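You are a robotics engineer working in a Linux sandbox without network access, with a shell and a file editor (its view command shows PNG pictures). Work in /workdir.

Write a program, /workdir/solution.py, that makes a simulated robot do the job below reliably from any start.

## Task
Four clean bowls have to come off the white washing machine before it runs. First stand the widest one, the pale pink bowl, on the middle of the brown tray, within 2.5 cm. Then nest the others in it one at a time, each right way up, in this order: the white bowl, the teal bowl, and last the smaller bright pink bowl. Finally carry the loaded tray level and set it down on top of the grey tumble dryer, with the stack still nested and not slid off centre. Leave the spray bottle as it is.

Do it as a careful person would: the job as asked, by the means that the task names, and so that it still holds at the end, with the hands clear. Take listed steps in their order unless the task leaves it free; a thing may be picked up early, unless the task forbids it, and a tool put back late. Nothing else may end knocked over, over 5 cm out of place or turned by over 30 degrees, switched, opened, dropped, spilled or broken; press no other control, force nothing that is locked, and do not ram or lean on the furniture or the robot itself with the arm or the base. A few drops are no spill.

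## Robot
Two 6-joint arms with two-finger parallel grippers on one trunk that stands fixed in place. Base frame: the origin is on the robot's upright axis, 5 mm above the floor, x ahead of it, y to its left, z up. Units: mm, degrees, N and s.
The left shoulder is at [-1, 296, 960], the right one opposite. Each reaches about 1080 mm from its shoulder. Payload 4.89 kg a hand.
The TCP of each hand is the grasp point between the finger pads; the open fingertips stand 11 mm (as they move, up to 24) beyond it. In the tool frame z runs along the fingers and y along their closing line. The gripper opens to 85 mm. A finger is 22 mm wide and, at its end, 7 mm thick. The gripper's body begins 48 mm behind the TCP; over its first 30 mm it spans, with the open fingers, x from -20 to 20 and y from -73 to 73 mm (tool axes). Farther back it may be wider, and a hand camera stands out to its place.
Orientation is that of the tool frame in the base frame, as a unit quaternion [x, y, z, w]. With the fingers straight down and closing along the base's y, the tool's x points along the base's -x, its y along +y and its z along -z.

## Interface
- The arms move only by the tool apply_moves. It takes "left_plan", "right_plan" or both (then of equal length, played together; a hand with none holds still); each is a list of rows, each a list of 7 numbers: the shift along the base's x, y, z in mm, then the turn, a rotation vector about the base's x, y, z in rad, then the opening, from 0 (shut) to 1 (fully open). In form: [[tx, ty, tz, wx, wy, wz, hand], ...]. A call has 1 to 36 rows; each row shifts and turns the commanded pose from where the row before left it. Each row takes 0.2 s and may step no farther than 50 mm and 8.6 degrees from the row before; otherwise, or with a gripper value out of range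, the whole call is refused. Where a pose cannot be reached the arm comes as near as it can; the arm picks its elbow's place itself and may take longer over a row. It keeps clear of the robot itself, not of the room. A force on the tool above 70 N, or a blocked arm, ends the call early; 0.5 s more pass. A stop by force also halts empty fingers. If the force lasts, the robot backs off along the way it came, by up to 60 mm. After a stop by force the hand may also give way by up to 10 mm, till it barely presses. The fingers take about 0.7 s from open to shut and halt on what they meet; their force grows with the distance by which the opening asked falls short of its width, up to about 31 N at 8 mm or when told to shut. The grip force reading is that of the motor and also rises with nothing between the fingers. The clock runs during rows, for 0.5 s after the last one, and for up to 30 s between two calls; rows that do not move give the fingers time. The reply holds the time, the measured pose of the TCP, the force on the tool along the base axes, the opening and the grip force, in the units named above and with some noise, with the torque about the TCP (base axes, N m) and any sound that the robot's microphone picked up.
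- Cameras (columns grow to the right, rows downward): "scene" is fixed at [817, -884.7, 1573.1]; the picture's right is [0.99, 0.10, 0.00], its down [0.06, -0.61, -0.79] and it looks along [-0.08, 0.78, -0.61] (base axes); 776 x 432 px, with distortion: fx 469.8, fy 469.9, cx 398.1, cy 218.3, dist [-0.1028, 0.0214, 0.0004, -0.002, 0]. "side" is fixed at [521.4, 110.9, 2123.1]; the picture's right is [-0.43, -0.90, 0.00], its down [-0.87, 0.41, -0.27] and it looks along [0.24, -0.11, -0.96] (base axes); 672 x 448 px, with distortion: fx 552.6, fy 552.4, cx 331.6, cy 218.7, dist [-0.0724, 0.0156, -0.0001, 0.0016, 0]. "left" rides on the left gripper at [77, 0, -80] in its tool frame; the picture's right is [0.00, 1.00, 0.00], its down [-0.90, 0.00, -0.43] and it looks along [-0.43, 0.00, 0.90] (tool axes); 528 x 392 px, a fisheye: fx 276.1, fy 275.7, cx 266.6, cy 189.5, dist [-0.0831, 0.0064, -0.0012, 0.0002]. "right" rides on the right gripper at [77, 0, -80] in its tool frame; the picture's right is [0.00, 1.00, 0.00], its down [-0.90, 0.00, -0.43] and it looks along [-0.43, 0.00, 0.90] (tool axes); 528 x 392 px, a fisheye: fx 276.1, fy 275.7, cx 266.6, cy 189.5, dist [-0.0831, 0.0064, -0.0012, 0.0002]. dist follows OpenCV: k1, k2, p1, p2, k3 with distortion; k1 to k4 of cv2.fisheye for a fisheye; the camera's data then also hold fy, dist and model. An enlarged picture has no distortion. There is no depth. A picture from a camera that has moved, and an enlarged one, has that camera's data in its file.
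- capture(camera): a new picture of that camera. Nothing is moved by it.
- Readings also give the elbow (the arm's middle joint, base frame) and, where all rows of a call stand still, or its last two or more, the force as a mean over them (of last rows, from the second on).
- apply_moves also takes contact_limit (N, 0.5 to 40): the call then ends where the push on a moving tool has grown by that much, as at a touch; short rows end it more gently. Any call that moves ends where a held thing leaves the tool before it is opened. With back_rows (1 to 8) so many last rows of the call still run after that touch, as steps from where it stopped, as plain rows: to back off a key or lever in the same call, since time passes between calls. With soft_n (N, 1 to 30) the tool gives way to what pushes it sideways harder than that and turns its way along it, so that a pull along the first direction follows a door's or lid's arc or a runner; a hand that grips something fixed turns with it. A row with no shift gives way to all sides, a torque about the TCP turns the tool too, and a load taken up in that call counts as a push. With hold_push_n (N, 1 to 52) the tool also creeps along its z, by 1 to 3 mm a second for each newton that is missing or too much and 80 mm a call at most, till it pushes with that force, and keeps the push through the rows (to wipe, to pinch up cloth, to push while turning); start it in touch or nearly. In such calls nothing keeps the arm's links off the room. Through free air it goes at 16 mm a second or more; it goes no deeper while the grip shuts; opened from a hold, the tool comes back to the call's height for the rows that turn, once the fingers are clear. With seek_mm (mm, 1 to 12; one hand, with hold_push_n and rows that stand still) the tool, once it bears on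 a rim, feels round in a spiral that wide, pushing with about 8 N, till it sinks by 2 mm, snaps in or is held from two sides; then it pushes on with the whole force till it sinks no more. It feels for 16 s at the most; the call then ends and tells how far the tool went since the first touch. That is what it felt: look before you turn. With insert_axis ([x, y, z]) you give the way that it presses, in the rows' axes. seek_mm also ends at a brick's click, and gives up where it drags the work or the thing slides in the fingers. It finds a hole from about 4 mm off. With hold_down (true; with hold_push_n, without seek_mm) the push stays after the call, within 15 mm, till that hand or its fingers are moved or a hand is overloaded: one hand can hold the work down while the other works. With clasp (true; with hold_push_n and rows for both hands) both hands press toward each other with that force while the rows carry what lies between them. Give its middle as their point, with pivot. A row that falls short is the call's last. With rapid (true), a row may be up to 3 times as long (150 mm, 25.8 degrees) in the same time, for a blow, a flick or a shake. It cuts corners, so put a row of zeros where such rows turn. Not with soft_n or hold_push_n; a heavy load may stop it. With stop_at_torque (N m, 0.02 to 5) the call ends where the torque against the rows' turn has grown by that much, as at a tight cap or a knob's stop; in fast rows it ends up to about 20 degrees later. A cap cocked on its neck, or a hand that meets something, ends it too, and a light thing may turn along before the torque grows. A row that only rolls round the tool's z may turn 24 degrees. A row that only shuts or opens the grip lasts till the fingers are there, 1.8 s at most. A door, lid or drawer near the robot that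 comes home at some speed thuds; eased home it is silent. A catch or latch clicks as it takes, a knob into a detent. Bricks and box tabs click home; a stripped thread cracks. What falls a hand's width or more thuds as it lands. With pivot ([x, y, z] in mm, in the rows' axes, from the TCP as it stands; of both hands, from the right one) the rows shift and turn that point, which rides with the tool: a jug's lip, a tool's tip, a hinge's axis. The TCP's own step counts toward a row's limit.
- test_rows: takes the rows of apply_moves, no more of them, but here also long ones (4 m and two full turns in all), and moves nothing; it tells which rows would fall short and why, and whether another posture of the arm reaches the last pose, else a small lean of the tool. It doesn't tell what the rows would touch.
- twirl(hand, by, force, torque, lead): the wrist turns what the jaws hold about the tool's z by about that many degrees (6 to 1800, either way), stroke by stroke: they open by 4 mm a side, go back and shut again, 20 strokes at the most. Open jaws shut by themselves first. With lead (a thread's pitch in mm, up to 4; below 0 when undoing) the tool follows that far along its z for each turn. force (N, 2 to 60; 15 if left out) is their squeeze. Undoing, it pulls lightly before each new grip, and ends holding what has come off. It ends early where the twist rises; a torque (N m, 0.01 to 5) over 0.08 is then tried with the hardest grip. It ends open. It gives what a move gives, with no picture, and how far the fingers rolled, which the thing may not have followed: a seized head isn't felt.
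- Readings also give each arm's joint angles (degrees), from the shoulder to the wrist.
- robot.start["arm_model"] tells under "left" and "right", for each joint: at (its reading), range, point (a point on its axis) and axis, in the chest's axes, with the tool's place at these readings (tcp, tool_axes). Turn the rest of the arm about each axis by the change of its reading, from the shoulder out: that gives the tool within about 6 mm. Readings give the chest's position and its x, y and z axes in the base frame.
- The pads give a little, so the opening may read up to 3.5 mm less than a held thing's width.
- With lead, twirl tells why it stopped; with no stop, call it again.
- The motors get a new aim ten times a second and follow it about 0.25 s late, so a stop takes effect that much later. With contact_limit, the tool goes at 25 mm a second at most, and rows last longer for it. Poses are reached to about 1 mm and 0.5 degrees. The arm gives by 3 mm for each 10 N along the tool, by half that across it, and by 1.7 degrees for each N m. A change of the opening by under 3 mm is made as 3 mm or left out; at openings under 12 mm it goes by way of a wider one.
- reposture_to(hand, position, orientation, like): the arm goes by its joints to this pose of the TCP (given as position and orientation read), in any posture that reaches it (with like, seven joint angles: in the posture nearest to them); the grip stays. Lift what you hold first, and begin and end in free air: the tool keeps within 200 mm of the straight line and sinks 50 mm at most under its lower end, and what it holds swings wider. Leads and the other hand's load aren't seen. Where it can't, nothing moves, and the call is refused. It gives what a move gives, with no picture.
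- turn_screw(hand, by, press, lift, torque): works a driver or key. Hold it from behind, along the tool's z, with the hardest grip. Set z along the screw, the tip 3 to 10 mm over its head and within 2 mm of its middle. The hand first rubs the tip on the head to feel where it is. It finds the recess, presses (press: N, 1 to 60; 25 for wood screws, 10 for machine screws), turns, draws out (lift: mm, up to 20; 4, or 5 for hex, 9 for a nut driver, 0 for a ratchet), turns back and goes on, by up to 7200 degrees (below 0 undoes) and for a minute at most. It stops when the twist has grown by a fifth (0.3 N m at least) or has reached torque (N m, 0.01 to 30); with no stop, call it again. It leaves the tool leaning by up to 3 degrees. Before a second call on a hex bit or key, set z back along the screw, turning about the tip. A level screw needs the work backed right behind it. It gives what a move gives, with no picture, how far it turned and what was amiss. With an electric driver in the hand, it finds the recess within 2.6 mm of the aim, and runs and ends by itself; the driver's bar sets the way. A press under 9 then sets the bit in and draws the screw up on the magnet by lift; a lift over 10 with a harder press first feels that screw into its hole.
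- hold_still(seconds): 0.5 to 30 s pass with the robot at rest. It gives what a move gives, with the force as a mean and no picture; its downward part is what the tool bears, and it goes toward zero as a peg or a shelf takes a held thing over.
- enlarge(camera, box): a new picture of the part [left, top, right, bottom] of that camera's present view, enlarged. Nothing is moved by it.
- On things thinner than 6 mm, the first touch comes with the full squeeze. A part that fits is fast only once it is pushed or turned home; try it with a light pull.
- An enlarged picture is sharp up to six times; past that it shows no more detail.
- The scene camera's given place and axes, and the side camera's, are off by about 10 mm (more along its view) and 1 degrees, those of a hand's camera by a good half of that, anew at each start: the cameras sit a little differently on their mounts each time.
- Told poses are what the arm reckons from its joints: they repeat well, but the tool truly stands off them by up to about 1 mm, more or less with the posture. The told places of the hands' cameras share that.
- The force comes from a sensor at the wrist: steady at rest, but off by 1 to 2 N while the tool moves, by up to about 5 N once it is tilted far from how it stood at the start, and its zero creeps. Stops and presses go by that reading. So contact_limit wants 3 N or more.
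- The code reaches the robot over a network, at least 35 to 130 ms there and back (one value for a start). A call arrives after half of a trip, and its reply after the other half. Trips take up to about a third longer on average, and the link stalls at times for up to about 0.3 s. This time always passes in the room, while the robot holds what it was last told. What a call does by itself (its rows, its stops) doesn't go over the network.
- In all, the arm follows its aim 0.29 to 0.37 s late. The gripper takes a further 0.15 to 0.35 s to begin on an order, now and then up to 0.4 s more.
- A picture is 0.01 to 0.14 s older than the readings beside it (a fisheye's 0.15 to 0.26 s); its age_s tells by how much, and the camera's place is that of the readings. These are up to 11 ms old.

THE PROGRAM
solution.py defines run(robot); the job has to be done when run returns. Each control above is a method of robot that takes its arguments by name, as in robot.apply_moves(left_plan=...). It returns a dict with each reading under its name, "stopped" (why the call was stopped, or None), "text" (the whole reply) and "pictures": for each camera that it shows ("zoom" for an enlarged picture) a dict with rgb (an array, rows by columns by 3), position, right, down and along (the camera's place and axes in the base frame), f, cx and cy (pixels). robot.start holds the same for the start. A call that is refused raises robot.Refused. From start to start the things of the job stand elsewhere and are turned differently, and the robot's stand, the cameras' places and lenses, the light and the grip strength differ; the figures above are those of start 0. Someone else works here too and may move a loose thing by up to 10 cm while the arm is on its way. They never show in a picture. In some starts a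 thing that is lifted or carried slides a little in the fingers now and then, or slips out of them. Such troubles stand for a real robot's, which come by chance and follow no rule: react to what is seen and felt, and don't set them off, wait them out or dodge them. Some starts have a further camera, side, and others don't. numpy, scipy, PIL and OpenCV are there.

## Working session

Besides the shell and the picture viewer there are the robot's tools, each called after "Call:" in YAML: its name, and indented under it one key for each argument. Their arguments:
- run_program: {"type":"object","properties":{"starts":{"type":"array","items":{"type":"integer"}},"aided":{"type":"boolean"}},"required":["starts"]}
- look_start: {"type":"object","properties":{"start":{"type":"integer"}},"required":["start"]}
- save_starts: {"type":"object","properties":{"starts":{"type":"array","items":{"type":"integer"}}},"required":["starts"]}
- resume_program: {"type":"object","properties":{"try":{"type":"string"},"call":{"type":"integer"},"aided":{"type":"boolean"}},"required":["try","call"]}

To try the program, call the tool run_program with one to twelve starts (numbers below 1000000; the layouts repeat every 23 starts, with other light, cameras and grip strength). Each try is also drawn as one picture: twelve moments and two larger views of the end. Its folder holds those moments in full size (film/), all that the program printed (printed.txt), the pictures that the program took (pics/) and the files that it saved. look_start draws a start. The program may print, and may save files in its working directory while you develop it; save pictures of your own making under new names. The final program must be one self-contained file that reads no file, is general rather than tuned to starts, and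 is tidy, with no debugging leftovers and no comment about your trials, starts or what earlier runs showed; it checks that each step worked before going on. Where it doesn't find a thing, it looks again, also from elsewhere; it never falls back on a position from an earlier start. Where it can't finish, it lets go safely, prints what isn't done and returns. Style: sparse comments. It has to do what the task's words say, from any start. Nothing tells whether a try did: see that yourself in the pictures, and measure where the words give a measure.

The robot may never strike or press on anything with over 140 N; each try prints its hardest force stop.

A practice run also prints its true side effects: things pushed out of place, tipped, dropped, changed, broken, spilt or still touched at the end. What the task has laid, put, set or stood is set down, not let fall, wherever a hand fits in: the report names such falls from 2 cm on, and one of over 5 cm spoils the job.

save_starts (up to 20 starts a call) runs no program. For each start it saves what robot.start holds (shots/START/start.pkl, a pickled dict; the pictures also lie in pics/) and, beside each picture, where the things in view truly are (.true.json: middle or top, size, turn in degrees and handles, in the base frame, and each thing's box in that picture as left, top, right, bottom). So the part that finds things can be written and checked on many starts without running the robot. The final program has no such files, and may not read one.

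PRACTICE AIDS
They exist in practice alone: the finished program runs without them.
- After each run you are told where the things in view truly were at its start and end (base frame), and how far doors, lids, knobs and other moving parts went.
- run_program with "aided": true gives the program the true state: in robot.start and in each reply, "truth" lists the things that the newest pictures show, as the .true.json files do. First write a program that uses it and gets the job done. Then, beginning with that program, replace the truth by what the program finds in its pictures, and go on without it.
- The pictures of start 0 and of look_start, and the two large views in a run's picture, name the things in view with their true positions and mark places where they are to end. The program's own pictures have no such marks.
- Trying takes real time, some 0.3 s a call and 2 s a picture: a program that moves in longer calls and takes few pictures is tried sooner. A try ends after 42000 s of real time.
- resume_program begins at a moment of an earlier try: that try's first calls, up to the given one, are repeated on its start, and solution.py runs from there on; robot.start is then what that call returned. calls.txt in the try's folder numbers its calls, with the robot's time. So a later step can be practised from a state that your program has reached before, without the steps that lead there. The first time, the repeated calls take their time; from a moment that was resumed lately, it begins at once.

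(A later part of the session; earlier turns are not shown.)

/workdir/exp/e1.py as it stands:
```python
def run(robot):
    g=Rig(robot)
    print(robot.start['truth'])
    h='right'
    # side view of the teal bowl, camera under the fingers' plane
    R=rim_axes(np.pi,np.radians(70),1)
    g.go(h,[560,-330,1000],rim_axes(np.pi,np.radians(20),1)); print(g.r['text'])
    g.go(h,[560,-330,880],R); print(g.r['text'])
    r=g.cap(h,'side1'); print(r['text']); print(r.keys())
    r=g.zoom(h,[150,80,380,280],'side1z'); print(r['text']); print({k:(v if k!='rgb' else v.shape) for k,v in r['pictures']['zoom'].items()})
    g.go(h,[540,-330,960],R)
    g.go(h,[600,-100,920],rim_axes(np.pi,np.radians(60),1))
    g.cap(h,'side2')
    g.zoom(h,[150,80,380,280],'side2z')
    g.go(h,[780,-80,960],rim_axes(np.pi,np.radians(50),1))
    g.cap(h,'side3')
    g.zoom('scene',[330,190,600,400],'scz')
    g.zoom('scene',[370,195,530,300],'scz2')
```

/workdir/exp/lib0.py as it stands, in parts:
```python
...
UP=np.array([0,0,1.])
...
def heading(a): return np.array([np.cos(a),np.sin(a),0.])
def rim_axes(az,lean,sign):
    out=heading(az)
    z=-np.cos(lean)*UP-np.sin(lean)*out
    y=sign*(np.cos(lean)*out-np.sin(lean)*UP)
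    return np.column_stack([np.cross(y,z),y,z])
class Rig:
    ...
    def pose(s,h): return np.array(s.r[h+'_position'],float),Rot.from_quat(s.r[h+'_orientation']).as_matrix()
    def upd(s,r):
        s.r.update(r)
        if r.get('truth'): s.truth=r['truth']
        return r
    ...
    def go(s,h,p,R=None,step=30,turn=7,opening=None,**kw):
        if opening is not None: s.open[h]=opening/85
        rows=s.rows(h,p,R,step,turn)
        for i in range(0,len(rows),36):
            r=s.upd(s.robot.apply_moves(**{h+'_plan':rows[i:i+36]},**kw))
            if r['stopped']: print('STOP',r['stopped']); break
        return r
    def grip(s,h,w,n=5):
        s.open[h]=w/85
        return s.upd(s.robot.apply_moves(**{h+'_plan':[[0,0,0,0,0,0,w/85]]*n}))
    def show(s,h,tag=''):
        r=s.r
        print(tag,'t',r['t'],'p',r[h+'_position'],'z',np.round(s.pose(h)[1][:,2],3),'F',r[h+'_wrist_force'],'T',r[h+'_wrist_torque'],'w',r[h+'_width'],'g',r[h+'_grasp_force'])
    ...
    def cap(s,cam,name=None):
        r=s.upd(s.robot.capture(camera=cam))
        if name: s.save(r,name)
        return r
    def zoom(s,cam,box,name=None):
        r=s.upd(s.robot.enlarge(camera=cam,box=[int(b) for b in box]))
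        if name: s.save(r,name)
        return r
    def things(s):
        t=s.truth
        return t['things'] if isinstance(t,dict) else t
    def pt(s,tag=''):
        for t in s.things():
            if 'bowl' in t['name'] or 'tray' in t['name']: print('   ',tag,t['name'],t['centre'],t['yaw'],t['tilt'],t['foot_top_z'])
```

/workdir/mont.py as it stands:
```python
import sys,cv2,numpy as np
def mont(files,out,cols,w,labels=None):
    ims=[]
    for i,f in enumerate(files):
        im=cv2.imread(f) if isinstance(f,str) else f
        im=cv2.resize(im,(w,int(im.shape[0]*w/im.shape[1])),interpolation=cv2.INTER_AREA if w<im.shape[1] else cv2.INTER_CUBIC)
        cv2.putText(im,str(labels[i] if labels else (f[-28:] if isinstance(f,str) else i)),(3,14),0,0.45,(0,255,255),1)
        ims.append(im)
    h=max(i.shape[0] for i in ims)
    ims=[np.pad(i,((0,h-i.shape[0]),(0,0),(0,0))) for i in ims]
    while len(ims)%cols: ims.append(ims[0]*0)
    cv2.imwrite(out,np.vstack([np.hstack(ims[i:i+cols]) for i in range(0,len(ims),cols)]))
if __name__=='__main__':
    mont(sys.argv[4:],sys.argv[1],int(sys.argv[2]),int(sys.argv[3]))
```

```bash
cd /workdir; cat > exp/e3.py <<'E'
def run(robot):
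    g=Rig(robot)
    h='right'
    top=845
    def get():
        g.cap('side'); th=g.things()
        return [t for t in th if 'bowl' in t['name']],[t for t in th if 'tray' in t['name']][0]
    bowls,tray=get()
    for k in range(4):
      for it in range(2):
        b=bowls[k]
        c=np.array(b['centre']); H=b['size'][2]; rad=(b['size'][0]+b['size'][1])/4-2
        az=np.arctan2(-420-c[1],60-c[0])
        lean=np.radians(20 if k==0 else 18)
        R=rim_axes(az,lean,1)
        rim=np.array([c[0],c[1],top+H])+rad*heading(az)
        depth=[20,13,13,13][k]
        p=rim+R[:,2]*(depth-24)
        if it==0: g.go(h,[min(p[0]-20,740),p[1],1010],R,opening=30)
        g.go(h,p-R[:,2]*45,R)
        if k!=1: break
        g.cap(h); bowls[1]=[t for t in g.things() if 'rinse' in t['name']][0]
      if 1:
        g.go(h,p,R,step=10); g.upd(robot.hold_still(seconds=1)); g.show(h,'at')
        g.grip(h,0)
        g.go(h,p+[0,0,25],R,step=8); g.upd(robot.hold_still(seconds=1)); g.show(h,'lift')
        off=p-np.array([c[0],c[1],top])
        tc=np.array([*tray['centre'][:2],top])
        zc=[35,75,85,100][k]
        if k==1: g.go(h,p+[-150,80,25],R,step=20)
        g.go(h,[*g.pose(h)[0][:2],p[2]+zc],R,step=20)
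        g.go(h,tc+off+[0,0,zc],R,step=20)
        r=g.go(h,tc+off+[0,0,0],R,step=3,contact_limit=3); print('foot above top',g.pose(h)[0][2]-p[2])
        g.grip(h,13)
        g.go(h,g.pose(h)[0]-R[:,2]*50,R,step=10)
    g.cap(h,'after%d'%k); g.pt('after')
    az=np.radians(175)
    R=rim_axes(az,0,1)
    g.go(h,[700,-330,1030],R)
    for w in (0,12,30,60):
        g.go(h,[700,-330,885],R,opening=w)
        g.go(h,[700,-330,850],R,step=1,contact_limit=3); g.show(h,'touch')
    g.go(h,[700,-330,1030],R)
    g.go(h,[560,-100,1000],R)
    g.zoom('scene',[360,160,490,300])
E
cat exp/lib0.py exp/e3.py > solution.py
```

```text
(no output)
```

Call:
run_program:
  starts: [0]
  aided: true

```text
start 0: the program ran to its end; ended at 141 s after 66 calls; force stops 0; side effects: clay bowl tipped; picture: runs/005_start0/film.png
truly, at the start (base frame, mm): manicure bowl middle [947.0, -95.0, 873.0], turned -99.0 degrees; stone tray middle [784.0, -62.0, 856.0], turned -95.0 degrees; rinse bowl middle [1051.0, -322.0, 871.0], turned 88.0 degrees; mixing bowl middle [699.0, -349.0, 871.0], turned -155.0 degrees; mixing bowl middle [854.0, -406.0, 871.0], turned 175.0 degrees; tumble dryer top top [981.0, 406.0, 845.0], turned -95.0 degrees; laundry liquid bottle middle [981.0, -482.0, 1389.0], turned -95.0 degrees
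truly, at the end (base frame, mm): manicure bowl middle [724.0, -5.0, 877.0], turned -100.0 degrees; stone tray middle [707.0, -41.0, 856.0], turned -97.0 degrees; rinse bowl middle [833.0, -70.0, 871.0], turned 57.0 degrees; mixing bowl middle [818.0, -70.0, 900.0], turned -172.0 degrees; mixing bowl middle [828.0, -409.0, 871.0], turned 172.0 degrees; tumble dryer top top [981.0, 406.0, 845.0], turned -95.0 degrees; washing machine program dial middle [647.0, -201.0, 772.0], turned to -0.0 degrees (shut 0.0, open 315.0); washing machine soap drawer middle [754.0, -30.0, 765.0], slid to 0.0 (shut 0.0, open 200.0); washing machine power button middle [641.0, -357.0, 756.0], slid to -0.0 (shut 0.0, open 2.0)
truly, parts that move: washing machine soap drawer slides from 0 (shut) to 200 (open) mm: 0 at the start, 0 to 0 on the way, 0 at the end; washing machine program dial turns from 0 (shut) to 315 (open) degrees: -0 at the start, -0 to -0 on the way, -0 at the end; washing machine door turns from 0 (shut) to 130 (open) degrees: 0 at the start, 0 to 0 on the way, 0 at the end; washing machine power button slides from 0 (shut) to 2 (open) mm: -0 at the start, -0 to -0 on the way, -0 at the end
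 got
foot above top 59.23837832075333
at t 60.6 p [643.6, -355.0, 907.1] z [ 0.307  0.032 -0.951] F [-0.4, 0.7, 0.7] T [-0.1, -0.03, 0.01] w 29.9 g 0.0
lift t 66.0 p [643.6, -355.9, 931.4] z [ 0.305  0.032 -0.952] F [-1.1, 1.3, -0.5] T [-0.18, -0.11, -0.02] w 5.5 g 28.9
STOP stopped in row 11 (right hand): the force on the tool changed by as much as was asked; the commanded pose now lies on the row's line, as far along as the tool got
foot above top 59.53837832075328
at t 85.8 p [798.8, -407.2, 906.0] z [ 0.306  0.007 -0.952] F [-0.2, 1.1, 1.1] T [-0.15, 0.03, -0.02] w 29.9 g 0.0
lift t 91.3 p [798.5, -407.4, 931.8] z [ 0.306  0.007 -0.952] F [0.1, 1.1, -0.2] T [-0.15, 0.05, -0.02] w 5.5 g 29.5
STOP stopped in row 4 (right hand): the held thing left the tool; the commanded pose is now the measured one
STOP stopped in row 28 (right hand): the force on the tool changed by as much as was asked; the commanded pose now lies on the row's line, as far along as the tool got
foot above top 22.338378320753236
    after manicure bowl [724.0, -5.0, 877.0] -100.0 0 [849.0, 906.0]
    after stone tray [707.0, -41.0, 856.0] -97.0 0 [845.0, 867.0]
    after rinse bowl [833.0, -70.0, 871.0] 57.0 0 [845.0, 896.0]
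    after mixing bowl [818.0, -70.0, 900.0] -172.0 41 [842.0, 958.0]
    after mixing bowl [828.0, -409.0, 871.0] 172.0 0 [845.0, 896.0]
STOP stopped in row 19 (right hand): the force on the tool changed by as much as was asked; the commanded pose now lies on the row's line, as far along as the tool got
touch t 117.1 p [700.1, -329.5, 869.1] z [-0.001 -0.001 -1.   ] F [-0.1, -0.3, 0.4] T [0.04, -0.03, 0.02] w 0.0 g 25.3
STOP stopped in row 18 (right hand): the force on the tool changed by as much as was asked; the commanded pose now lies on the row's line, as far along as the tool got
touch t 122.7 p [700.2, -329.8, 869.5] z [ 0.001 -0.001 -1.   ] F [-0.8, 0.4, 0.5] T [-0.06, -0.13, 0.03] w 11.9 g 0.0
STOP stopped in row 19 (right hand): the force on the tool changed by as much as was asked; the commanded pose now lies on the row's line, as far along as the tool got
touch t 128.6 p [700.2, -330.7, 868.9] z [ 0.001 -0.001 -1.   ] F [-0.8, -0.1, 1.1] T [0.02, -0.12, 0.02] w 29.9 g 0.1
STOP stopped in row 23 (right hand): the force on the tool changed by as much as was asked; the commanded pose now lies on the row's line, as far along as the tool got
touch t 135.4 p [699.6, -329.6, 864.0] z [-0.001 -0.001 -1.   ] F [-0.8, -0.1, 0.4] T [0.04, -0.12, 0.02] w 60.0 g 0.0
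```

```bash
cd /workdir; head -c 1200 runs/005_start0/printed.txt; cat > exp/e3.py <<'E'
def run(robot):
    g=Rig(robot)
    h='right'
    top=845
    def get():
        g.cap('scene'); th=g.things()
        return [t for t in th if 'bowl' in t['name']],[t for t in th if 'tray' in t['name']][0]
    bowls,tray=get()
    k=0;n=0
    while k<4 and n<12:
        n+=1
        b=bowls[k]
        c=np.array(b['centre']); H=b['size'][2]; rad=(b['size'][0]+b['size'][1])/4-2
        az=np.arctan2(-420-c[1],60-c[0])
        lean=np.radians(20 if k==0 else 18)
        R=rim_axes(az,lean,1)
        rim=np.array([c[0],c[1],top+H])+rad*heading(az)
        depth=[20,13,13,13][k]
        p=rim+R[:,2]*(depth-24)
        g.go(h,[min(p[0]-20,740),p[1],1010],R,opening=30)
        g.go(h,p-R[:,2]*45,R)
        bowls,tray=get(); print(len(bowls))
        if np.linalg.norm(np.array(bowls[k]['centre'])-c)>3: print('moved'); continue
        g.go(h,p,R,step=10); g.upd(robot.hold_still(seconds=2)); g.show(h,'at')
        g.grip(h,0)
        g.go(h,p+[0,0,25],R,step=8); g.upd(robot.hold_still(seconds=2)); g.show(h,'lift')
        off=p-np.array([c[0],c[1],top])
        zc=[35,75,85,100][k]
        def lost(): return g.r[h+'_width']<1
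        if k==1 and not lost(): g.go(h,p+[-150,80,25],R,step=20)
        if not lost(): g.go(h,[*g.pose(h)[0][:2],p[2]+zc],R,step=20)
        for it in range(2):
            tc=np.array([*(bowls[0] if k else tray)['centre'][:2],top])
            if not lost(): g.go(h,tc+off+[0,0,zc],R,step=20)
            if it==0: bowls,tray=get()
        if lost(): print('lost'); continue
        r=g.go(h,tc+off+[0,0,0],R,step=3,contact_limit=3); print('foot above top',g.pose(h)[0][2]-p[2])
        g.grip(h,13)
        g.go(h,g.pose(h)[0]-R[:,2]*50,R,step=10)
        k+=1
        bowls,tray=get()
    g.pt('after')
    g.go(h,[560,-100,1000],rim_axes(np.radians(175),0,1))
    g.zoom('scene',[360,160,490,300])
E
cat exp/lib0.py exp/e3.py > solution.py
```

```text
at t 9.3 p [883.0, -117.9, 905.2] z [ 0.32   0.115 -0.94 ] F [-0.6, 0.8, 0.7] T [-0.11, -0.05, -0.02] w 30.4 g 0.0
lift t 14.6 p [882.9, -118.6, 929.5] z [ 0.322  0.121 -0.939] F [-0.9, 1.2, 0.4] T [-0.19, 0.02, -0.05] w 4.3 g 28.3
STOP stopped in row 4 (right hand): the force on the tool changed by as much as was asked; the commanded pose now lies on the row's line, as far along as the tool got
foot above top 32.04122951685633
at t 34.7 p [995.8, -327.4, 906.9] z [ 0.305  0.029 -0.952] F [-0.4, 1.3, 1.1] T [-0.18, -0.01, -0.03] w 29.9 g 0.0
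lift t 40.2 p [995.5, -327.4, 931.5] z [ 0.307  0.033 -0.951] F [-0.2, 1.7, -1.3] T [-0.24, 0.04, -0.05] w 6.1 g 29.9
STOP stopped in row 8 (right hand): the force on the tool changed by as much as was asked; the commanded pose now lies on the row's line, as far along as the tool got
foot above top 59.23837832075333
at t 60.6 p [643.6, -355.0, 907.1] z [ 0.307  0.032 -0.951] F [-0.4, 0.7, 0.7] T [-0.1, -0.03, 0.01] w 29.9 g 0.0
lift t 66.0 p [643.6, -355.9, 931.4] z [ 0.305  0.032 -0.952] F [-1.1, 1.3, -0.5] T [-0.18, -0.11, -0.02] w 5.5 g 28.9
STOP stopped in row 11 (right hand): the force on the tool changed by as much as was asked; the comma
```

Call:
run_program:
  starts: [0]
  aided: true

```text
start 0: the program ran to its end; ended at 125 s after 68 calls; force stops 0; side effects: none; picture: runs/006_start0/film.png
truly, at the start (base frame, mm): manicure bowl middle [947.0, -95.0, 873.0], turned -99.0 degrees; stone tray middle [784.0, -62.0, 856.0], turned -95.0 degrees; rinse bowl middle [1051.0, -322.0, 871.0], turned 88.0 degrees; mixing bowl middle [699.0, -349.0, 871.0], turned -155.0 degrees; mixing bowl middle [854.0, -406.0, 871.0], turned 175.0 degrees; tumble dryer top top [981.0, 406.0, 845.0], turned -95.0 degrees; laundry liquid bottle middle [981.0, -482.0, 1389.0], turned -95.0 degrees
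truly, at the end (base frame, mm): manicure bowl middle [775.0, -59.0, 877.0], turned -97.0 degrees; stone tray middle [784.0, -62.0, 856.0], turned -95.0 degrees; rinse bowl middle [777.0, -59.0, 882.0], turned 89.0 degrees; mixing bowl middle [777.0, -59.0, 901.0], turned -158.0 degrees; mixing bowl middle [777.0, -59.0, 916.0], turned 175.0 degrees; tumble dryer top top [981.0, 406.0, 845.0], turned -95.0 degrees; washing machine program dial middle [647.0, -201.0, 772.0], turned to -0.0 degrees (shut 0.0, open 315.0); washing machine soap drawer middle [754.0, -30.0, 765.0], slid to 0.0 (shut 0.0, open 200.0); washing machine power button middle [641.0, -357.0, 756.0], slid to -0.0 (shut 0.0, open 2.0); washing machine start button middle [631.0, -461.0, 756.0], slid to -0.0 (shut 0.0, open 2.0)
truly, parts that move: washing machine soap drawer slides from 0 (shut) to 200 (open) mm: 0 at the start, 0 to 0 on the way, 0 at the end; washing machine program dial turns from 0 (shut) to 315 (open) degrees: -0 at the start, -0 to -0 on the way, -0 at the end; washing machine power button slides from 0 (shut) to 2 (open) mm: -0 at the start, -0 to -0 on the way, -0 at the end; washing machine start button slides from 0 (shut) to 2 (open) mm: -0 at the start, -0 to -0 on the way, -0 at the end
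4
at t 10.5 p [882.9, -118.6, 904.9] z [ 0.32   0.115 -0.94 ] F [0.0, 0.9, 0.4] T [-0.13, 0.03, -0.01] w 30.4 g 0.0
lift t 17.0 p [882.5, -118.7, 929.9] z [ 0.325  0.121 -0.938] F [-0.2, 0.7, -1.7] T [-0.14, 0.1, -0.02] w 4.3 g 28.1
STOP stopped in row 12 (right hand): the force on the tool changed by as much as was asked; the commanded pose now lies on the row's line, as far along as the tool got
foot above top 3.441229516856424
4
at t 38.5 p [995.9, -328.0, 906.1] z [ 0.308  0.031 -0.951] F [-0.3, 1.1, -0.1] T [-0.14, -0.06, -0.02] w 29.9 g 0.1
lift t 45.0 p [995.5, -328.0, 931.8] z [ 0.306  0.029 -0.951] F [-0.1, 1.2, -0.7] T [-0.17, 0.09, -0.03] w 6.1 g 30.1
STOP stopped in row 24 (right hand): the force on the tool changed by as much as was asked; the commanded pose now lies on the row's line, as far along as the tool got
foot above top 11.338378320753236
4
at t 71.1 p [643.9, -354.5, 906.4] z [ 0.309  0.028 -0.951] F [-0.1, 0.9, 0.9] T [-0.12, 0.02, 0.0] w 29.9 g 0.2
lift t 77.5 p [643.6, -355.5, 932.0] z [ 0.307  0.037 -0.951] F [-0.1, 1.4, 0.0] T [-0.2, 0.04, -0.04] w 5.5 g 29.3
STOP stopped in row 21 (right hand): the force on the tool changed by as much as was asked; the commanded pose now lies on the row's line, as far along as the tool got
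foot above top 30.638378320753304
4
at t 101.6 p [798.2, -407.0, 906.3] z [ 0.312 -0.005 -0.95 ] F [-0.4, 1.3, 0.3] T [-0.18, -0.04, -0.01] w 29.9 g 0.2
lift t 108.1 p [798.4, -406.8, 931.0] z [ 0.31   0.006 -0.951] F [-0.4, 1.4, -0.8] T [-0.19, -0.05, -0.03] w 5.5 g 29.3
STOP stopped in row 21 (right hand): the force on the tool changed by as much as was asked; the commanded pose now lies on the row's line, as far along as the tool got
foot above top 44.638378320753304
    after manicure bowl [775.0, -59.0, 877.0] -97.0 0 [849.0, 906.0]
    after stone tray [784.0, -62.0, 856.0] -95.0 0 [845.0, 867.0]
    after rinse bowl [777.0, -59.0, 882.0] 89.0 0 [856.0, 907.0]
    after mixing bowl [777.0, -59.0, 901.0] -158.0 0 [874.0, 927.0]
    after mixing bowl [777.0, -59.0, 916.0] 175.0 0 [890.0, 942.0]
```

```bash
cd /workdir; cat > exp/e4.py <<'E'
def run(robot):
    g=Rig0(robot)
    h='right'
    top=845
    def get():
        g.cap('scene'); th=g.things()
        return [t for t in th if 'bowl' in t['name']],[t for t in th if 'tray' in t['name']][0]
    def rep(tag):
        b,t=get(); print('  ',tag,'tray',t['centre'],t['yaw'],t['tilt'],t['foot_top_z'],'bowl',b[0]['centre'],b[0]['tilt'])
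    for deg in (45,35,25):
        bowls,tray=get()
        az=np.radians(tray['yaw']-90)
        th=np.radians(deg)
        R=rim_axes(az,th,1)
        out=heading(az); yo=np.cos(th)*out-np.sin(th)*UP
        zB=(7+3)*np.sin(th)+1
        w=4*np.cos(th)+(22-zB)*np.sin(th)
        B=np.array([*tray['centre'][:2],top+zB])+80*out
        p=B-yo*w/2-R[:,2]*24
        g.go(h,p-R[:,2]*50,R,opening=w+6)
        g.go(h,p-R[:,2]*20,R)
        g.upd(robot.hold_still(seconds=3)); g.show(h,'pre%d'%deg)
        g.go(h,p,R,step=2,contact_limit=4); g.show(h,'at'); print(p,w)
        g.grip(h,0); g.show(h,'grip'); rep('grip')
        g.go(h,p+[0,0,30],R,step=3); g.upd(robot.hold_still(seconds=3)); g.show(h,'lift'); rep('lift')
        g.cap(h); g.zoom('scene',[330,150,480,300])
        g.upd(robot.hold_still(seconds=8)); g.show(h,'later'); rep('later')
        g.go(h,p+[0,0,1],R,step=3); g.show(h,'down')
        g.grip(h,w+6)
        g.go(h,p-R[:,2]*50,R)
        rep('end')
def Rig0(robot):
    r=robot.hold_still(seconds=0.5)
    class W: start=r
    g=Rig(W); g.robot=robot; return g
E
cat exp/lib0.py exp/e4.py > solution.py
```

```text
(no output)
```

Call:
resume_program:
  try: "006_start0"
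  call: 68
  aided: true

```text
start 0: the program ran to its end; ended at 228 s after 55 calls; force stops 0; side effects: none; picture: runs/007_start0/film.png
truly, at the start (base frame, mm): manicure bowl middle [947.0, -95.0, 873.0], turned -99.0 degrees; stone tray middle [784.0, -62.0, 856.0], turned -95.0 degrees; rinse bowl middle [1051.0, -322.0, 871.0], turned 88.0 degrees; mixing bowl middle [699.0, -349.0, 871.0], turned -155.0 degrees; mixing bowl middle [854.0, -406.0, 871.0], turned 175.0 degrees; tumble dryer top top [981.0, 406.0, 845.0], turned -95.0 degrees; laundry liquid bottle middle [981.0, -482.0, 1389.0], turned -95.0 degrees
truly, at the end (base frame, mm): manicure bowl middle [789.0, -59.0, 877.0], turned -96.0 degrees; stone tray middle [790.0, -61.0, 856.0], turned -95.0 degrees; rinse bowl middle [790.0, -59.0, 882.0], turned 90.0 degrees; mixing bowl middle [790.0, -58.0, 901.0], turned -157.0 degrees; mixing bowl middle [790.0, -59.0, 916.0], turned 176.0 degrees; tumble dryer top top [981.0, 406.0, 845.0], turned -95.0 degrees; washing machine soap drawer middle [754.0, -30.0, 765.0], slid to 0.0 (shut 0.0, open 200.0); washing machine program dial middle [647.0, -201.0, 772.0], turned to -0.0 degrees (shut 0.0, open 315.0)
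truly, parts that move: washing machine soap drawer slides from 0 (shut) to 200 (open) mm: 0 at the start, 0 to 0 on the way, 0 at the end; washing machine program dial turns from 0 (shut) to 315 (open) degrees: -0 at the start, -0 to -0 on the way, -0 at the end
.29, 0.26, -0.21] w 6.7 g 30.5
   end tray [786.0, -62.0, 856.0] -95.0 0 [845.0, 867.0] bowl [781.0, -59.0, 877.0] 0
pre35 t 167.2 p [686.0, -53.3, 890.6] z [ 0.574 -0.053 -0.817] F [-0.1, 2.5, 0.9] T [-0.29, 0.06, -0.15] w 18.8 g 0.1
at t 169.9 p [698.0, -54.0, 875.0] z [ 0.574 -0.048 -0.817] F [-2.0, 2.4, 1.2] T [-0.26, 0.0, -0.14] w 18.8 g 0.1
[697.50016307 -54.25726754 874.84599594] 12.031814057156279
grip t 172.2 p [698.2, -54.1, 876.4] z [ 0.562 -0.048 -0.826] F [1.4, 2.9, 4.2] T [-0.26, 0.28, -0.19] w 9.3 g 30.4
   grip tray [787.0, -61.0, 856.0] -95.0 0 [845.0, 867.0] bowl [782.0, -59.0, 877.0] 0
lift t 178.8 p [696.7, -54.8, 902.7] z [ 0.579 -0.05  -0.814] F [0.4, 2.3, -4.8] T [-0.14, 0.5, -0.16] w 10.4 g 30.7
   lift tray [784.0, -62.0, 869.0] -95.0 9 [845.0, 894.0] bowl [783.0, -60.0, 891.0] 9
later t 187.9 p [696.7, -54.8, 902.7] z [ 0.579 -0.05  -0.814] F [0.3, 2.2, -4.7] T [-0.14, 0.51, -0.17] w 10.4 g 30.4
   later tray [784.0, -62.0, 869.0] -95.0 9 [845.0, 893.0] bowl [784.0, -60.0, 891.0] 9
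down t 190.5 p [698.4, -53.4, 878.1] z [ 0.576 -0.053 -0.816] F [0.6, 2.0, 3.2] T [-0.26, 0.32, -0.1] w 8.1 g 31.2
   end tray [788.0, -61.0, 856.0] -95.0 0 [845.0, 867.0] bowl [785.0, -59.0, 877.0] 0
pre25 t 200.6 p [695.6, -52.7, 892.6] z [ 0.42  -0.038 -0.907] F [-0.4, 2.4, 0.4] T [-0.3, -0.01, -0.11] w 18.0 g 0.1
STOP stopped in row 10 (right hand): the force on the tool changed by as much as was asked; the commanded pose now lies on the row's line, as far along as the tool got
at t 203.2 p [701.0, -53.6, 879.1] z [ 0.419 -0.032 -0.908] F [-0.2, 1.3, 0.8] T [-0.16, 0.02, -0.03] w 18.0 g 0.0
[703.03686709 -53.56668905 874.2415678 ] 10.714152693133984
grip t 205.4 p [701.2, -53.4, 880.1] z [ 0.416 -0.029 -0.909] F [1.0, 1.7, 3.5] T [-0.23, 0.14, -0.06] w 6.4 g 30.1
   grip tray [787.0, -61.0, 856.0] -95.0 0 [845.0, 867.0] bowl [784.0, -58.0, 877.0] 0
lift t 211.7 p [702.4, -53.9, 903.8] z [ 0.423 -0.037 -0.906] F [0.0, 1.5, -4.5] T [-0.01, 0.31, -0.09] w 7.2 g 31.1
   lift tray [787.0, -61.0, 868.0] -95.0 8 [845.0, 891.0] bowl [787.0, -59.0, 890.0] 8
later t 220.8 p [702.4, -53.9, 903.8] z [ 0.423 -0.037 -0.906] F [0.1, 1.5, -4.2] T [0.0, 0.34, -0.09] w 7.2 g 31.1
   later tray [787.0, -61.0, 868.0] -95.0 8 [845.0, 891.0] bowl [788.0, -59.0, 889.0] 8
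down t 223.6 p [703.7, -53.9, 881.0] z [ 0.433 -0.04  -0.901] F [-2.6, -0.2, 9.0] T [-0.14, 0.17, -0.04] w 6.1 g 29.9
   end tray [790.0, -61.0, 856.0] -95.0 0 [845.0, 867.0] bowl [789.0, -59.0, 877.0] 0
```

```bash
cd /workdir; head -12 runs/007_start0/printed.txt; python3 mont.py tmp/a.png 3 500 $(ls runs/007_start0/pics/*zoom.png | tail -3) $(ls runs/007_start0/pics/*right.png | tail -3)
```

```text
pre45 t 133.6 p [677.9, -53.0, 887.9] z [ 0.706 -0.063 -0.705] F [0.4, 2.6, 1.4] T [-0.27, 0.18, -0.21] w 18.8 g 0.2
at t 136.3 p [691.5, -54.5, 875.1] z [ 0.707 -0.057 -0.705] F [-1.2, 3.8, 2.0] T [-0.38, 0.17, -0.32] w 18.8 g 0.0
[691.86361632 -53.93911093 874.52386361] 12.677669529663687
grip t 138.5 p [692.7, -54.5, 877.1] z [ 0.706 -0.056 -0.706] F [2.1, 3.8, 4.4] T [-0.38, 0.22, -0.32] w 8.4 g 30.7
   grip tray [786.0, -61.0, 856.0] -95.0 0 [845.0, 867.0] bowl [778.0, -59.0, 877.0] 0
lift t 145.0 p [690.4, -53.0, 902.1] z [ 0.706 -0.061 -0.705] F [0.3, 3.7, -4.3] T [-0.35, 0.42, -0.31] w 8.7 g 30.7
   lift tray [782.0, -60.0, 868.0] -95.0 9 [845.0, 891.0] bowl [778.0, -57.0, 890.0] 9
later t 154.1 p [690.4, -53.0, 902.0] z [ 0.706 -0.061 -0.705] F [0.6, 3.4, -4.3] T [-0.32, 0.45, -0.3] w 8.4 g 30.8
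   later tray [782.0, -60.0, 868.0] -95.0 9 [845.0, 891.0] bowl [778.0, -58.0, 890.0] 9
down t 156.8 p [692.4, -54.2, 878.9] z [ 0.708 -0.067 -0.703] F [-0.3, 2.4, 4.2] T [-0.29, 0.26, -0.21] w 6.7 g 30.5
   end tray [786.0, -62.0, 856.0] -95.0 0 [845.0, 867.0] bowl [781.0, -59.0, 877.0] 0
pre35 t 167.2 p [686.0, -53.3, 890.6] z [ 0.574 -0.053 -0.817] F [-0.1, 2.5, 0.9] T [-0.29, 0.06, -0.15] w 18.8 g 0.1
```

View /workdir/tmp/a.png

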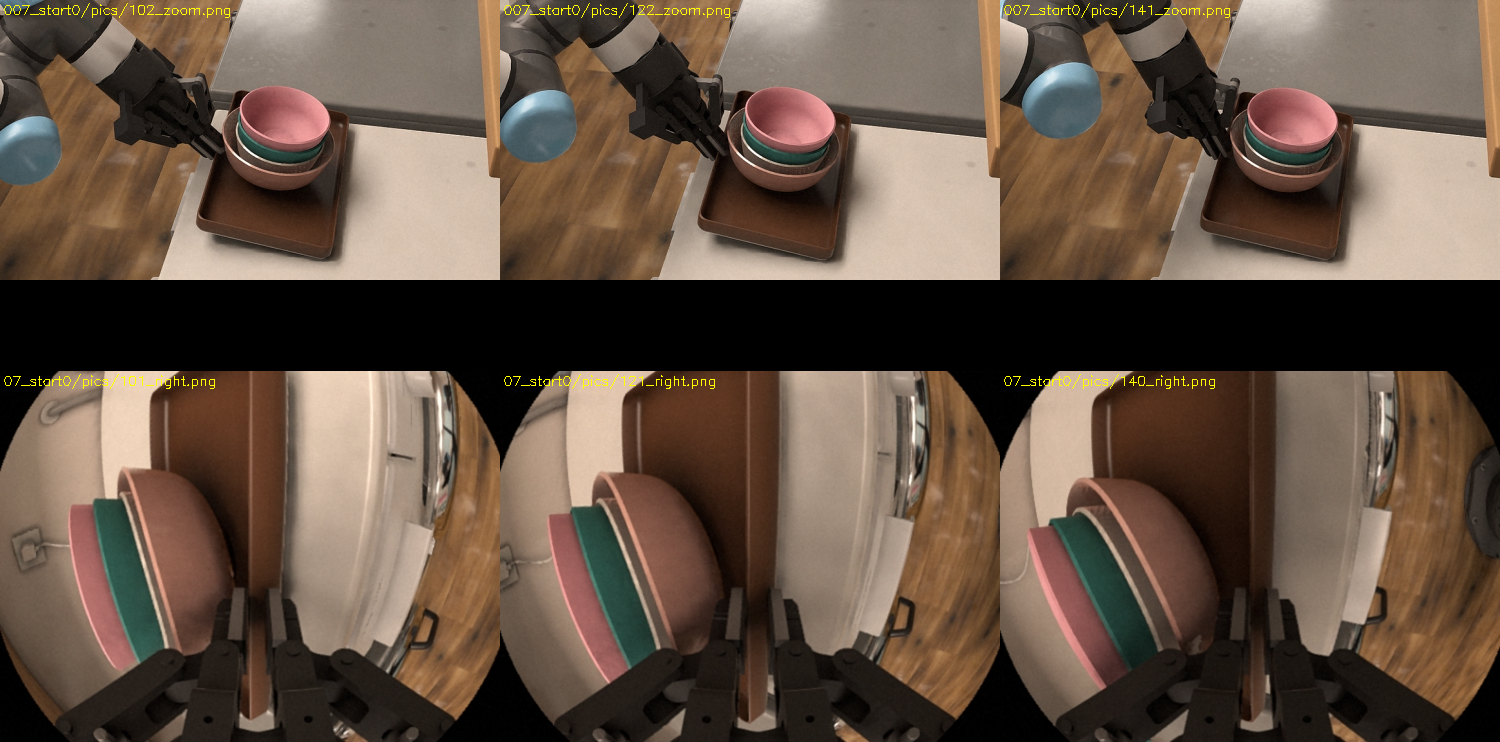

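```bash
cd /workdir; cat >> exp/lib0.py <<'E'
def Rig0(robot):
    r=robot.hold_still(seconds=0.5)
    class W: start=r
    g=Rig(W); g.robot=robot; return g
E
cat > exp/e4.py <<'E'
def run(robot):
    g=Rig0(robot)
    h='right'
    top=845
    def get():
        g.cap('scene'); th=g.things()
        return [t for t in th if 'bowl' in t['name']],[t for t in th if 'tray' in t['name']][0]
    def rep(tag):
        b,t=get(); print('  ',tag,'tray',t['centre'],t['yaw'],t['tilt'],t['foot_top_z'],'bowl',b[0]['centre'],b[0]['tilt'])
    for deg in (33,):
        bowls,tray=get()
        az=np.radians(tray['yaw']-90)
        th=np.radians(deg)
        R=rim_axes(az,th,1)
        out=heading(az); yo=np.cos(th)*out-np.sin(th)*UP
        zB=(7+3)*np.sin(th)+0.5
        w=3*np.cos(th)+(22-zB)*np.sin(th)
        B=np.array([*tray['centre'][:2],top+zB])+79*out
        p=B-yo*w/2-R[:,2]*24
        g.go(h,p-R[:,2]*50,R,opening=w+6)
        g.go(h,p-R[:,2]*20,R)
        g.upd(robot.hold_still(seconds=3)); g.show(h,'pre%d'%deg)
        g.go(h,p,R,step=2,contact_limit=4); g.show(h,'at'); print(p,w)
        g.grip(h,0); g.show(h,'grip'); rep('grip')
        for dz,dp in((5,3),(10,6),(15,9),(20,12),(25,15),(30,18),(30,22)):
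            g.go(h,p+[0,0,dz],rim_axes(az,th+np.radians(dp),1),step=2,turn=1); g.upd(robot.hold_still(seconds=3)); g.show(h,'lift%d'%dp); rep('lift')
        g.cap(h); g.zoom('scene',[330,150,480,300])
        g.upd(robot.hold_still(seconds=15)); g.show(h,'later'); rep('later')
E
cat exp/lib0.py exp/e4.py > solution.py
```

```text
(no output)
```

Call:
resume_program:
  try: "006_start0"
  call: 68
  aided: true

```text
start 0: the program ran to its end; ended at 191 s after 33 calls; force stops 0; side effects: none; picture: runs/008_start0/film.png
truly, at the start (base frame, mm): manicure bowl middle [947.0, -95.0, 873.0], turned -99.0 degrees; stone tray middle [784.0, -62.0, 856.0], turned -95.0 degrees; rinse bowl middle [1051.0, -322.0, 871.0], turned 88.0 degrees; mixing bowl middle [699.0, -349.0, 871.0], turned -155.0 degrees; mixing bowl middle [854.0, -406.0, 871.0], turned 175.0 degrees; tumble dryer top top [981.0, 406.0, 845.0], turned -95.0 degrees; laundry liquid bottle middle [981.0, -482.0, 1389.0], turned -95.0 degrees
truly, at the end (base frame, mm): manicure bowl middle [789.0, -60.0, 877.0], turned -95.0 degrees; stone tray middle [795.0, -62.0, 856.0], turned -95.0 degrees; rinse bowl middle [795.0, -57.0, 882.0], turned 91.0 degrees; mixing bowl middle [795.0, -57.0, 901.0], turned -155.0 degrees; mixing bowl middle [795.0, -57.0, 916.0], turned 178.0 degrees; tumble dryer top top [981.0, 406.0, 845.0], turned -95.0 degrees; washing machine soap drawer middle [754.0, -30.0, 765.0], slid to 0.0 (shut 0.0, open 200.0); washing machine program dial middle [647.0, -201.0, 772.0], turned to -0.0 degrees (shut 0.0, open 315.0)
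truly, parts that move: washing machine program dial turns from 0 (shut) to 315 (open) degrees: -0 at the start, -0 to -0 on the way, -0 at the end; washing machine soap drawer slides from 0 (shut) to 200 (open) mm: 0 at the start, 0 to 0 on the way, 0 at the end; washing machine power button slides from 0 (shut) to 2 (open) mm: -0 at the start, -0 to -0 on the way, -0 at the end; washing machine start button slides from 0 (shut) to 2 (open) mm: -0 at the start, -0 to -0 on the way, -0 at the end
pre33 t 133.2 p [686.4, -53.3, 890.6] z [ 0.542 -0.047 -0.839] F [-0.6, 2.5, 0.9] T [-0.31, 0.06, -0.14] w 16.8 g 0.2
at t 135.9 p [697.5, -54.4, 874.7] z [ 0.542 -0.045 -0.839] F [-1.4, 2.6, 1.2] T [-0.32, 0.07, -0.16] w 16.8 g 0.0
[696.98253377 -54.38695818 874.14064766] 11.259434172038356
grip t 138.1 p [697.8, -54.4, 876.2] z [ 0.539 -0.044 -0.841] F [1.1, 2.8, 4.3] T [-0.25, 0.27, -0.21] w 9.3 g 30.7
   grip tray [786.0, -61.0, 856.0] -95.0 0 [845.0, 867.0] bowl [779.0, -59.0, 877.0] 0
lift3 t 143.3 p [697.3, -54.4, 876.2] z [ 0.578 -0.046 -0.815] F [-0.2, 2.8, -4.6] T [-0.25, 0.54, -0.18] w 9.6 g 30.7
   lift tray [786.0, -61.0, 856.0] -95.0 0 [845.0, 868.0] bowl [780.0, -59.0, 878.0] 0
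lift6 t 148.6 p [696.5, -54.8, 885.4] z [ 0.635 -0.059 -0.77 ] F [0.2, 3.2, -4.8] T [-0.25, 0.55, -0.24] w 10.4 g 30.9
   lift tray [787.0, -62.0, 861.0] -95.0 3 [845.0, 878.0] bowl [781.0, -60.0, 883.0] 3
lift9 t 153.8 p [697.0, -53.7, 889.2] z [ 0.67 -0.06 -0.74] F [0.5, 2.4, -4.6] T [-0.17, 0.61, -0.21] w 11.3 g 30.4
   lift tray [788.0, -61.0, 863.0] -95.0 5 [845.0, 881.0] bowl [783.0, -59.0, 885.0] 5
lift12 t 159.0 p [697.1, -54.7, 893.5] z [ 0.703 -0.059 -0.709] F [0.7, 2.6, -4.5] T [-0.2, 0.62, -0.21] w 11.6 g 31.1
   lift tray [788.0, -61.0, 866.0] -95.0 7 [845.0, 886.0] bowl [784.0, -60.0, 887.0] 7
STOP stopped in row 4 (right hand): the held thing left the tool; the commanded pose is now the measured one
lift15 t 164.0 p [697.3, -54.7, 898.5] z [ 0.736 -0.064 -0.674] F [1.2, 3.0, 1.7] T [-0.29, 0.29, -0.28] w 0.0 g 25.1
   lift tray [795.0, -62.0, 856.0] -95.0 0 [845.0, 867.0] bowl [789.0, -60.0, 877.0] 0
lift18 t 169.3 p [696.4, -54.8, 903.8] z [ 0.774 -0.067 -0.629] F [0.8, 3.2, 0.8] T [-0.29, 0.16, -0.3] w 0.0 g 25.1
   lift tray [795.0, -62.0, 856.0] -95.0 0 [845.0, 867.0] bowl [789.0, -60.0, 877.0] 0
lift22 t 174.8 p [697.1, -54.0, 904.6] z [ 0.816 -0.068 -0.574] F [0.7, 3.6, 1.3] T [-0.31, 0.22, -0.35] w 0.0 g 25.0
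   lift tray [795.0, -62.0, 856.0] -95.0 0 [845.0, 867.0] bowl [789.0, -60.0, 877.0] 0
later t 190.9 p [697.1, -54.1, 904.6] z [ 0.816 -0.068 -0.574] F [0.8, 3.7, 1.7] T [-0.31, 0.27, -0.37] w 0.0 g 25.1
   later tray [795.0, -62.0, 856.0] -95.0 0 [845.0, 867.0] bowl [789.0, -60.0, 877.0] 0
```

```bash
cd /workdir
cat > dev.py <<'E'
import json,glob,pickle,numpy as np,cv2
def load(s):
    st=pickle.load(open(f'shots/{s}/start.pkl','rb')); th={}
    for f in sorted(glob.glob(f'shots/{s}/pics/*.true.json'),key=lambda f:'scene' not in f):
        for t in json.load(open(f))['things']: th[(t['name'],tuple(t.get('centre',t.get('top'))))]=t
    return st,list(th.values())
def room_of(th):
    d=[t for t in th if t['name']=='tumble dryer top'][0]; o=np.array(d['top']); a=np.radians(d['yaw']+90)
    for t in th:
        if t['name']=='washing machine program dial':
            v=np.array(t['centre'])-o; a=np.arctan2(v[1],v[0])-np.arctan2(-635,-280)
        elif t['name']=='laundry liquid bottle':
            v=np.array(t['centre'])-o; a=np.arctan2(v[1],v[0])-np.arctan2(-885,77)
    return o,(a+np.pi)%(2*np.pi)-np.pi
def proj(p,X):
    d=X-p['position']; x,y,z=d@p['right'],d@p['down'],d@p['along']; k=p.get('dist')
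    if p.get('model')=='fisheye':
        r=np.hypot(x,y)+1e-9; t=np.arctan2(r,z); s=t*(1+k[0]*t**2+k[1]*t**4+k[2]*t**6+k[3]*t**8)/r; u,v=x*s,y*s
    else:
        u,v=x/z,y/z
        if k is not None:
            r2=u*u+v*v; s=1+k[0]*r2+k[1]*r2**2+k[4]*r2**3
            u,v=u*s+2*k[2]*u*v+k[3]*(r2+2*u*u),v*s+k[2]*(r2+2*v*v)+2*k[3]*u*v
        u=np.where(z>0,u,99)
    return np.stack([p['f']*u+p['cx'],p.get('fy',p['f'])*v+p['cy']],-1)
E
cat > tmp/m.py <<'E'
import sys; sys.path.insert(0,'.')
from dev import *
out=[]
for dz,cams in((0,('side','scene')),(450,('side',))):
    acc=[]
    for s in range(32):
        st,th=load(s); o,a=room_of(th)
        f=np.array([np.cos(a),np.sin(a),0]); l=np.array([-f[1],f[0],0])
        F,L=np.meshgrid(np.arange(500,-400,-2),np.arange(700,-1100,-2),indexing='ij')
        X=o+F[...,None]*f+L[...,None]*l+[0,0,dz]
        for c in cams:
            p=st['pictures'][c]; uv=proj(p,X).astype(np.float32)
            im=cv2.remap(p['rgb'].astype(np.float32),uv[...,0],uv[...,1],1,borderValue=(np.nan,)*3); acc.append(im.astype(np.float16))
    m=np.nan_to_num(np.nanmedian(np.array(acc)[:,:,:,:],0)).astype(np.uint8)[...,::-1].copy()
    for v in range(-1100,701,100):
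        cv2.line(m,((700-v)//2,0),((700-v)//2,8),(0,255,255)); cv2.putText(m,str(v),((700-v)//2-12,20),0,0.35,(0,255,255))
    for v in range(-400,501,100):
        cv2.line(m,(0,(500-v)//2),(8,(500-v)//2),(0,255,255)); cv2.putText(m,str(v),(10,(500-v)//2+4),0,0.35,(0,255,255))
    out.append(m)
    g=m.astype(float).mean(2)
    def pk(prof,x0):
        d=np.diff(prof); return [(x0-2*i-1,int(d[i])) for i in range(1,len(d)-1) if abs(d[i])>3.5 and abs(d[i])>=abs(d[i-1]) and abs(d[i])>abs(d[i+1])]
    print('lat',pk(g[200:330].mean(0),700)); print('washer fwd',pk(g[:,600:760].mean(1),500)); print('dryer fwd',pk(g[:,300:480].mean(1),500))
cv2.imwrite('tmp/a.png',np.vstack(out))
E
python3 tmp/m.py 2>&1 | grep -v -i warn
```

```text
  m=np.nan_to_num(np.nanmedian(np.array(acc)[:,:,:,:],0)).astype(np.uint8)[...,::-1].copy()
lat [(653, -5), (635, -3), (621, -3), (-299, -7), (-327, 3), (-339, 22), (-353, 3), (-635, 5), (-931, -14), (-939, -6)]
washer fwd [(475, 13), (465, -6), (459, -11), (-59, -5), (-237, 14), (-269, -4), (-277, -6), (-281, -5), (-289, -7)]
dryer fwd [(475, 7), (465, -3), (459, -7), (-293, -13), (-297, -5), (-303, 4)]
lat [(683, -3), (679, 9), (671, -6), (667, -7), (663, -5), (653, -15), (647, 5), (635, -7), (621, -7), (379, 3), (367, 4), (357, 9), (353, 4), (349, 7), (345, 8), (335, 5), (301, 6), (295, 13), (-315, 6), (-321, 5), (-329, 6), (-699, -4)]
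washer fwd [(475, -4), (379, 5), (361, 6), (145, -3), (-5, 5), (-253, -4), (-303, -3), (-333, -3)]
dryer fwd [(475, -4), (459, 4), (321, -4), (315, -4), (309, -5), (261, 5), (103, -3), (9, -5), (1, -5), (-341, -5)]
```

View /workdir/tmp/a.png

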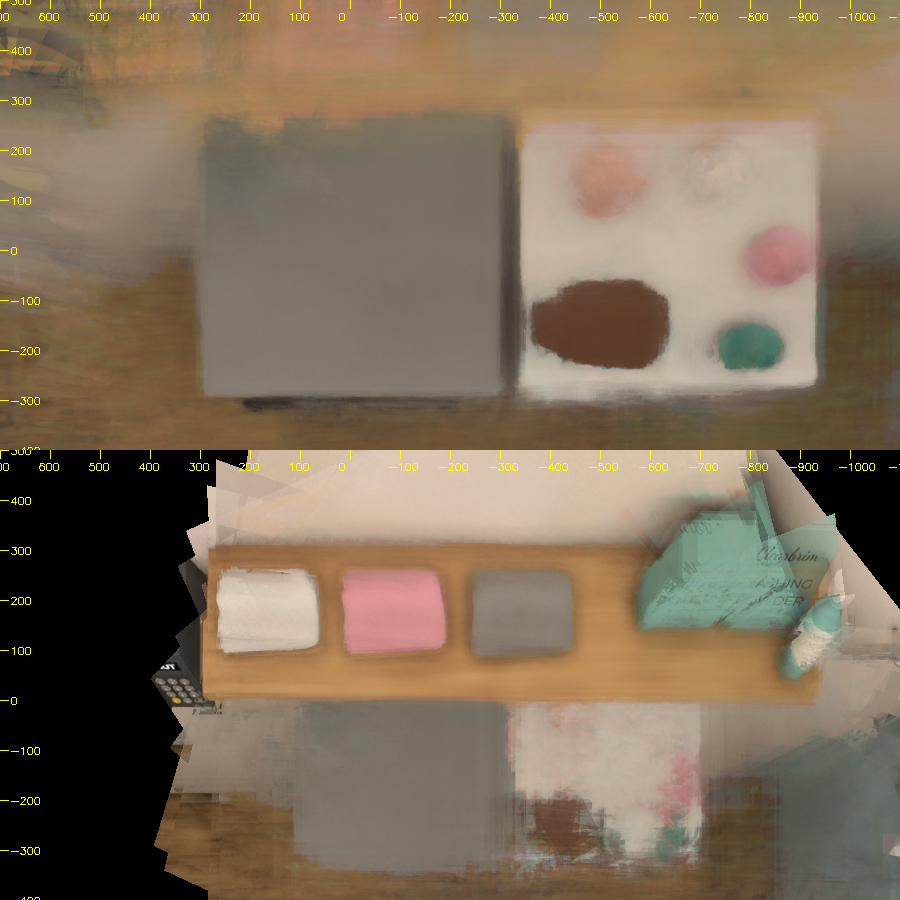

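```bash
cd /workdir
cat > exp/e5.py <<'E'
def run(robot):
    print([k for k in robot.start])
    g=Rig0(robot)
    top=845
    def get():
        g.cap('scene'); th=g.things()
        return [t for t in th if 'bowl' in t['name']],[t for t in th if 'tray' in t['name']][0]
    def rep(tag):
        g.show('left',tag); g.show('right',tag)
        b,t=get(); print('  ',tag,'tray',t['centre'],t['yaw'],t['tilt'],t['foot_top_z'],'bowl',b[0]['centre'],b[0]['tilt'])
    bowls,tray=get()
    c=np.array([*tray['centre'][:2],top+24.2+6])
    P={}
    for h,a,sg in(('right',0,-1),('left',180,1)):
        az=np.radians(tray['yaw']+a); R=rim_axes(az,0,sg); P[h]=c+128*heading(az)
        g.go(h,P[h]+[-100,0,130],R,opening=24)
        g.go(h,P[h]+[0,0,30],R)
        g.go(h,P[h],R,step=3,contact_limit=4)
    def both(d,n,w,**kw):
        r=g.upd(robot.apply_moves(left_plan=[[*(np.array(d)/n).tolist(),0,0,0,w/85]]*n,right_plan=[[*(np.array(d)/n).tolist(),0,0,0,w/85]]*n,**kw)); 
        if r['stopped']: print(r['stopped'])
    both([0,0,0],10,24); rep('at')
    both([0,0,0],6,0); rep('grip')
    both([0,0,20],8,0); both([0,0,0],10,0); rep('lift')
    g.cap('left');g.cap('right')
    print(robot.test_rows(left_plan=[[0,400,0,0,0,0,0],[0,400,0,0,0,0,0]],right_plan=[[0,400,0,0,0,0,0],[0,400,0,0,0,0,0]]))
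    print(robot.test_rows(left_plan=[[0,-30,0,0,0,0,0]]*6))
    print(robot.test_rows(left_plan=[[0,30,0,0,0,0,0]]*2))
    both([0,360,0],30,0); rep('carry')
    both([0,0,-24],12,0,contact_limit=5); rep('down')
    both([0,0,0],6,20); both([0,0,60],6,20); rep('end')
E
cat exp/lib0.py exp/e5.py > solution.py
```

```text
(no output)
```

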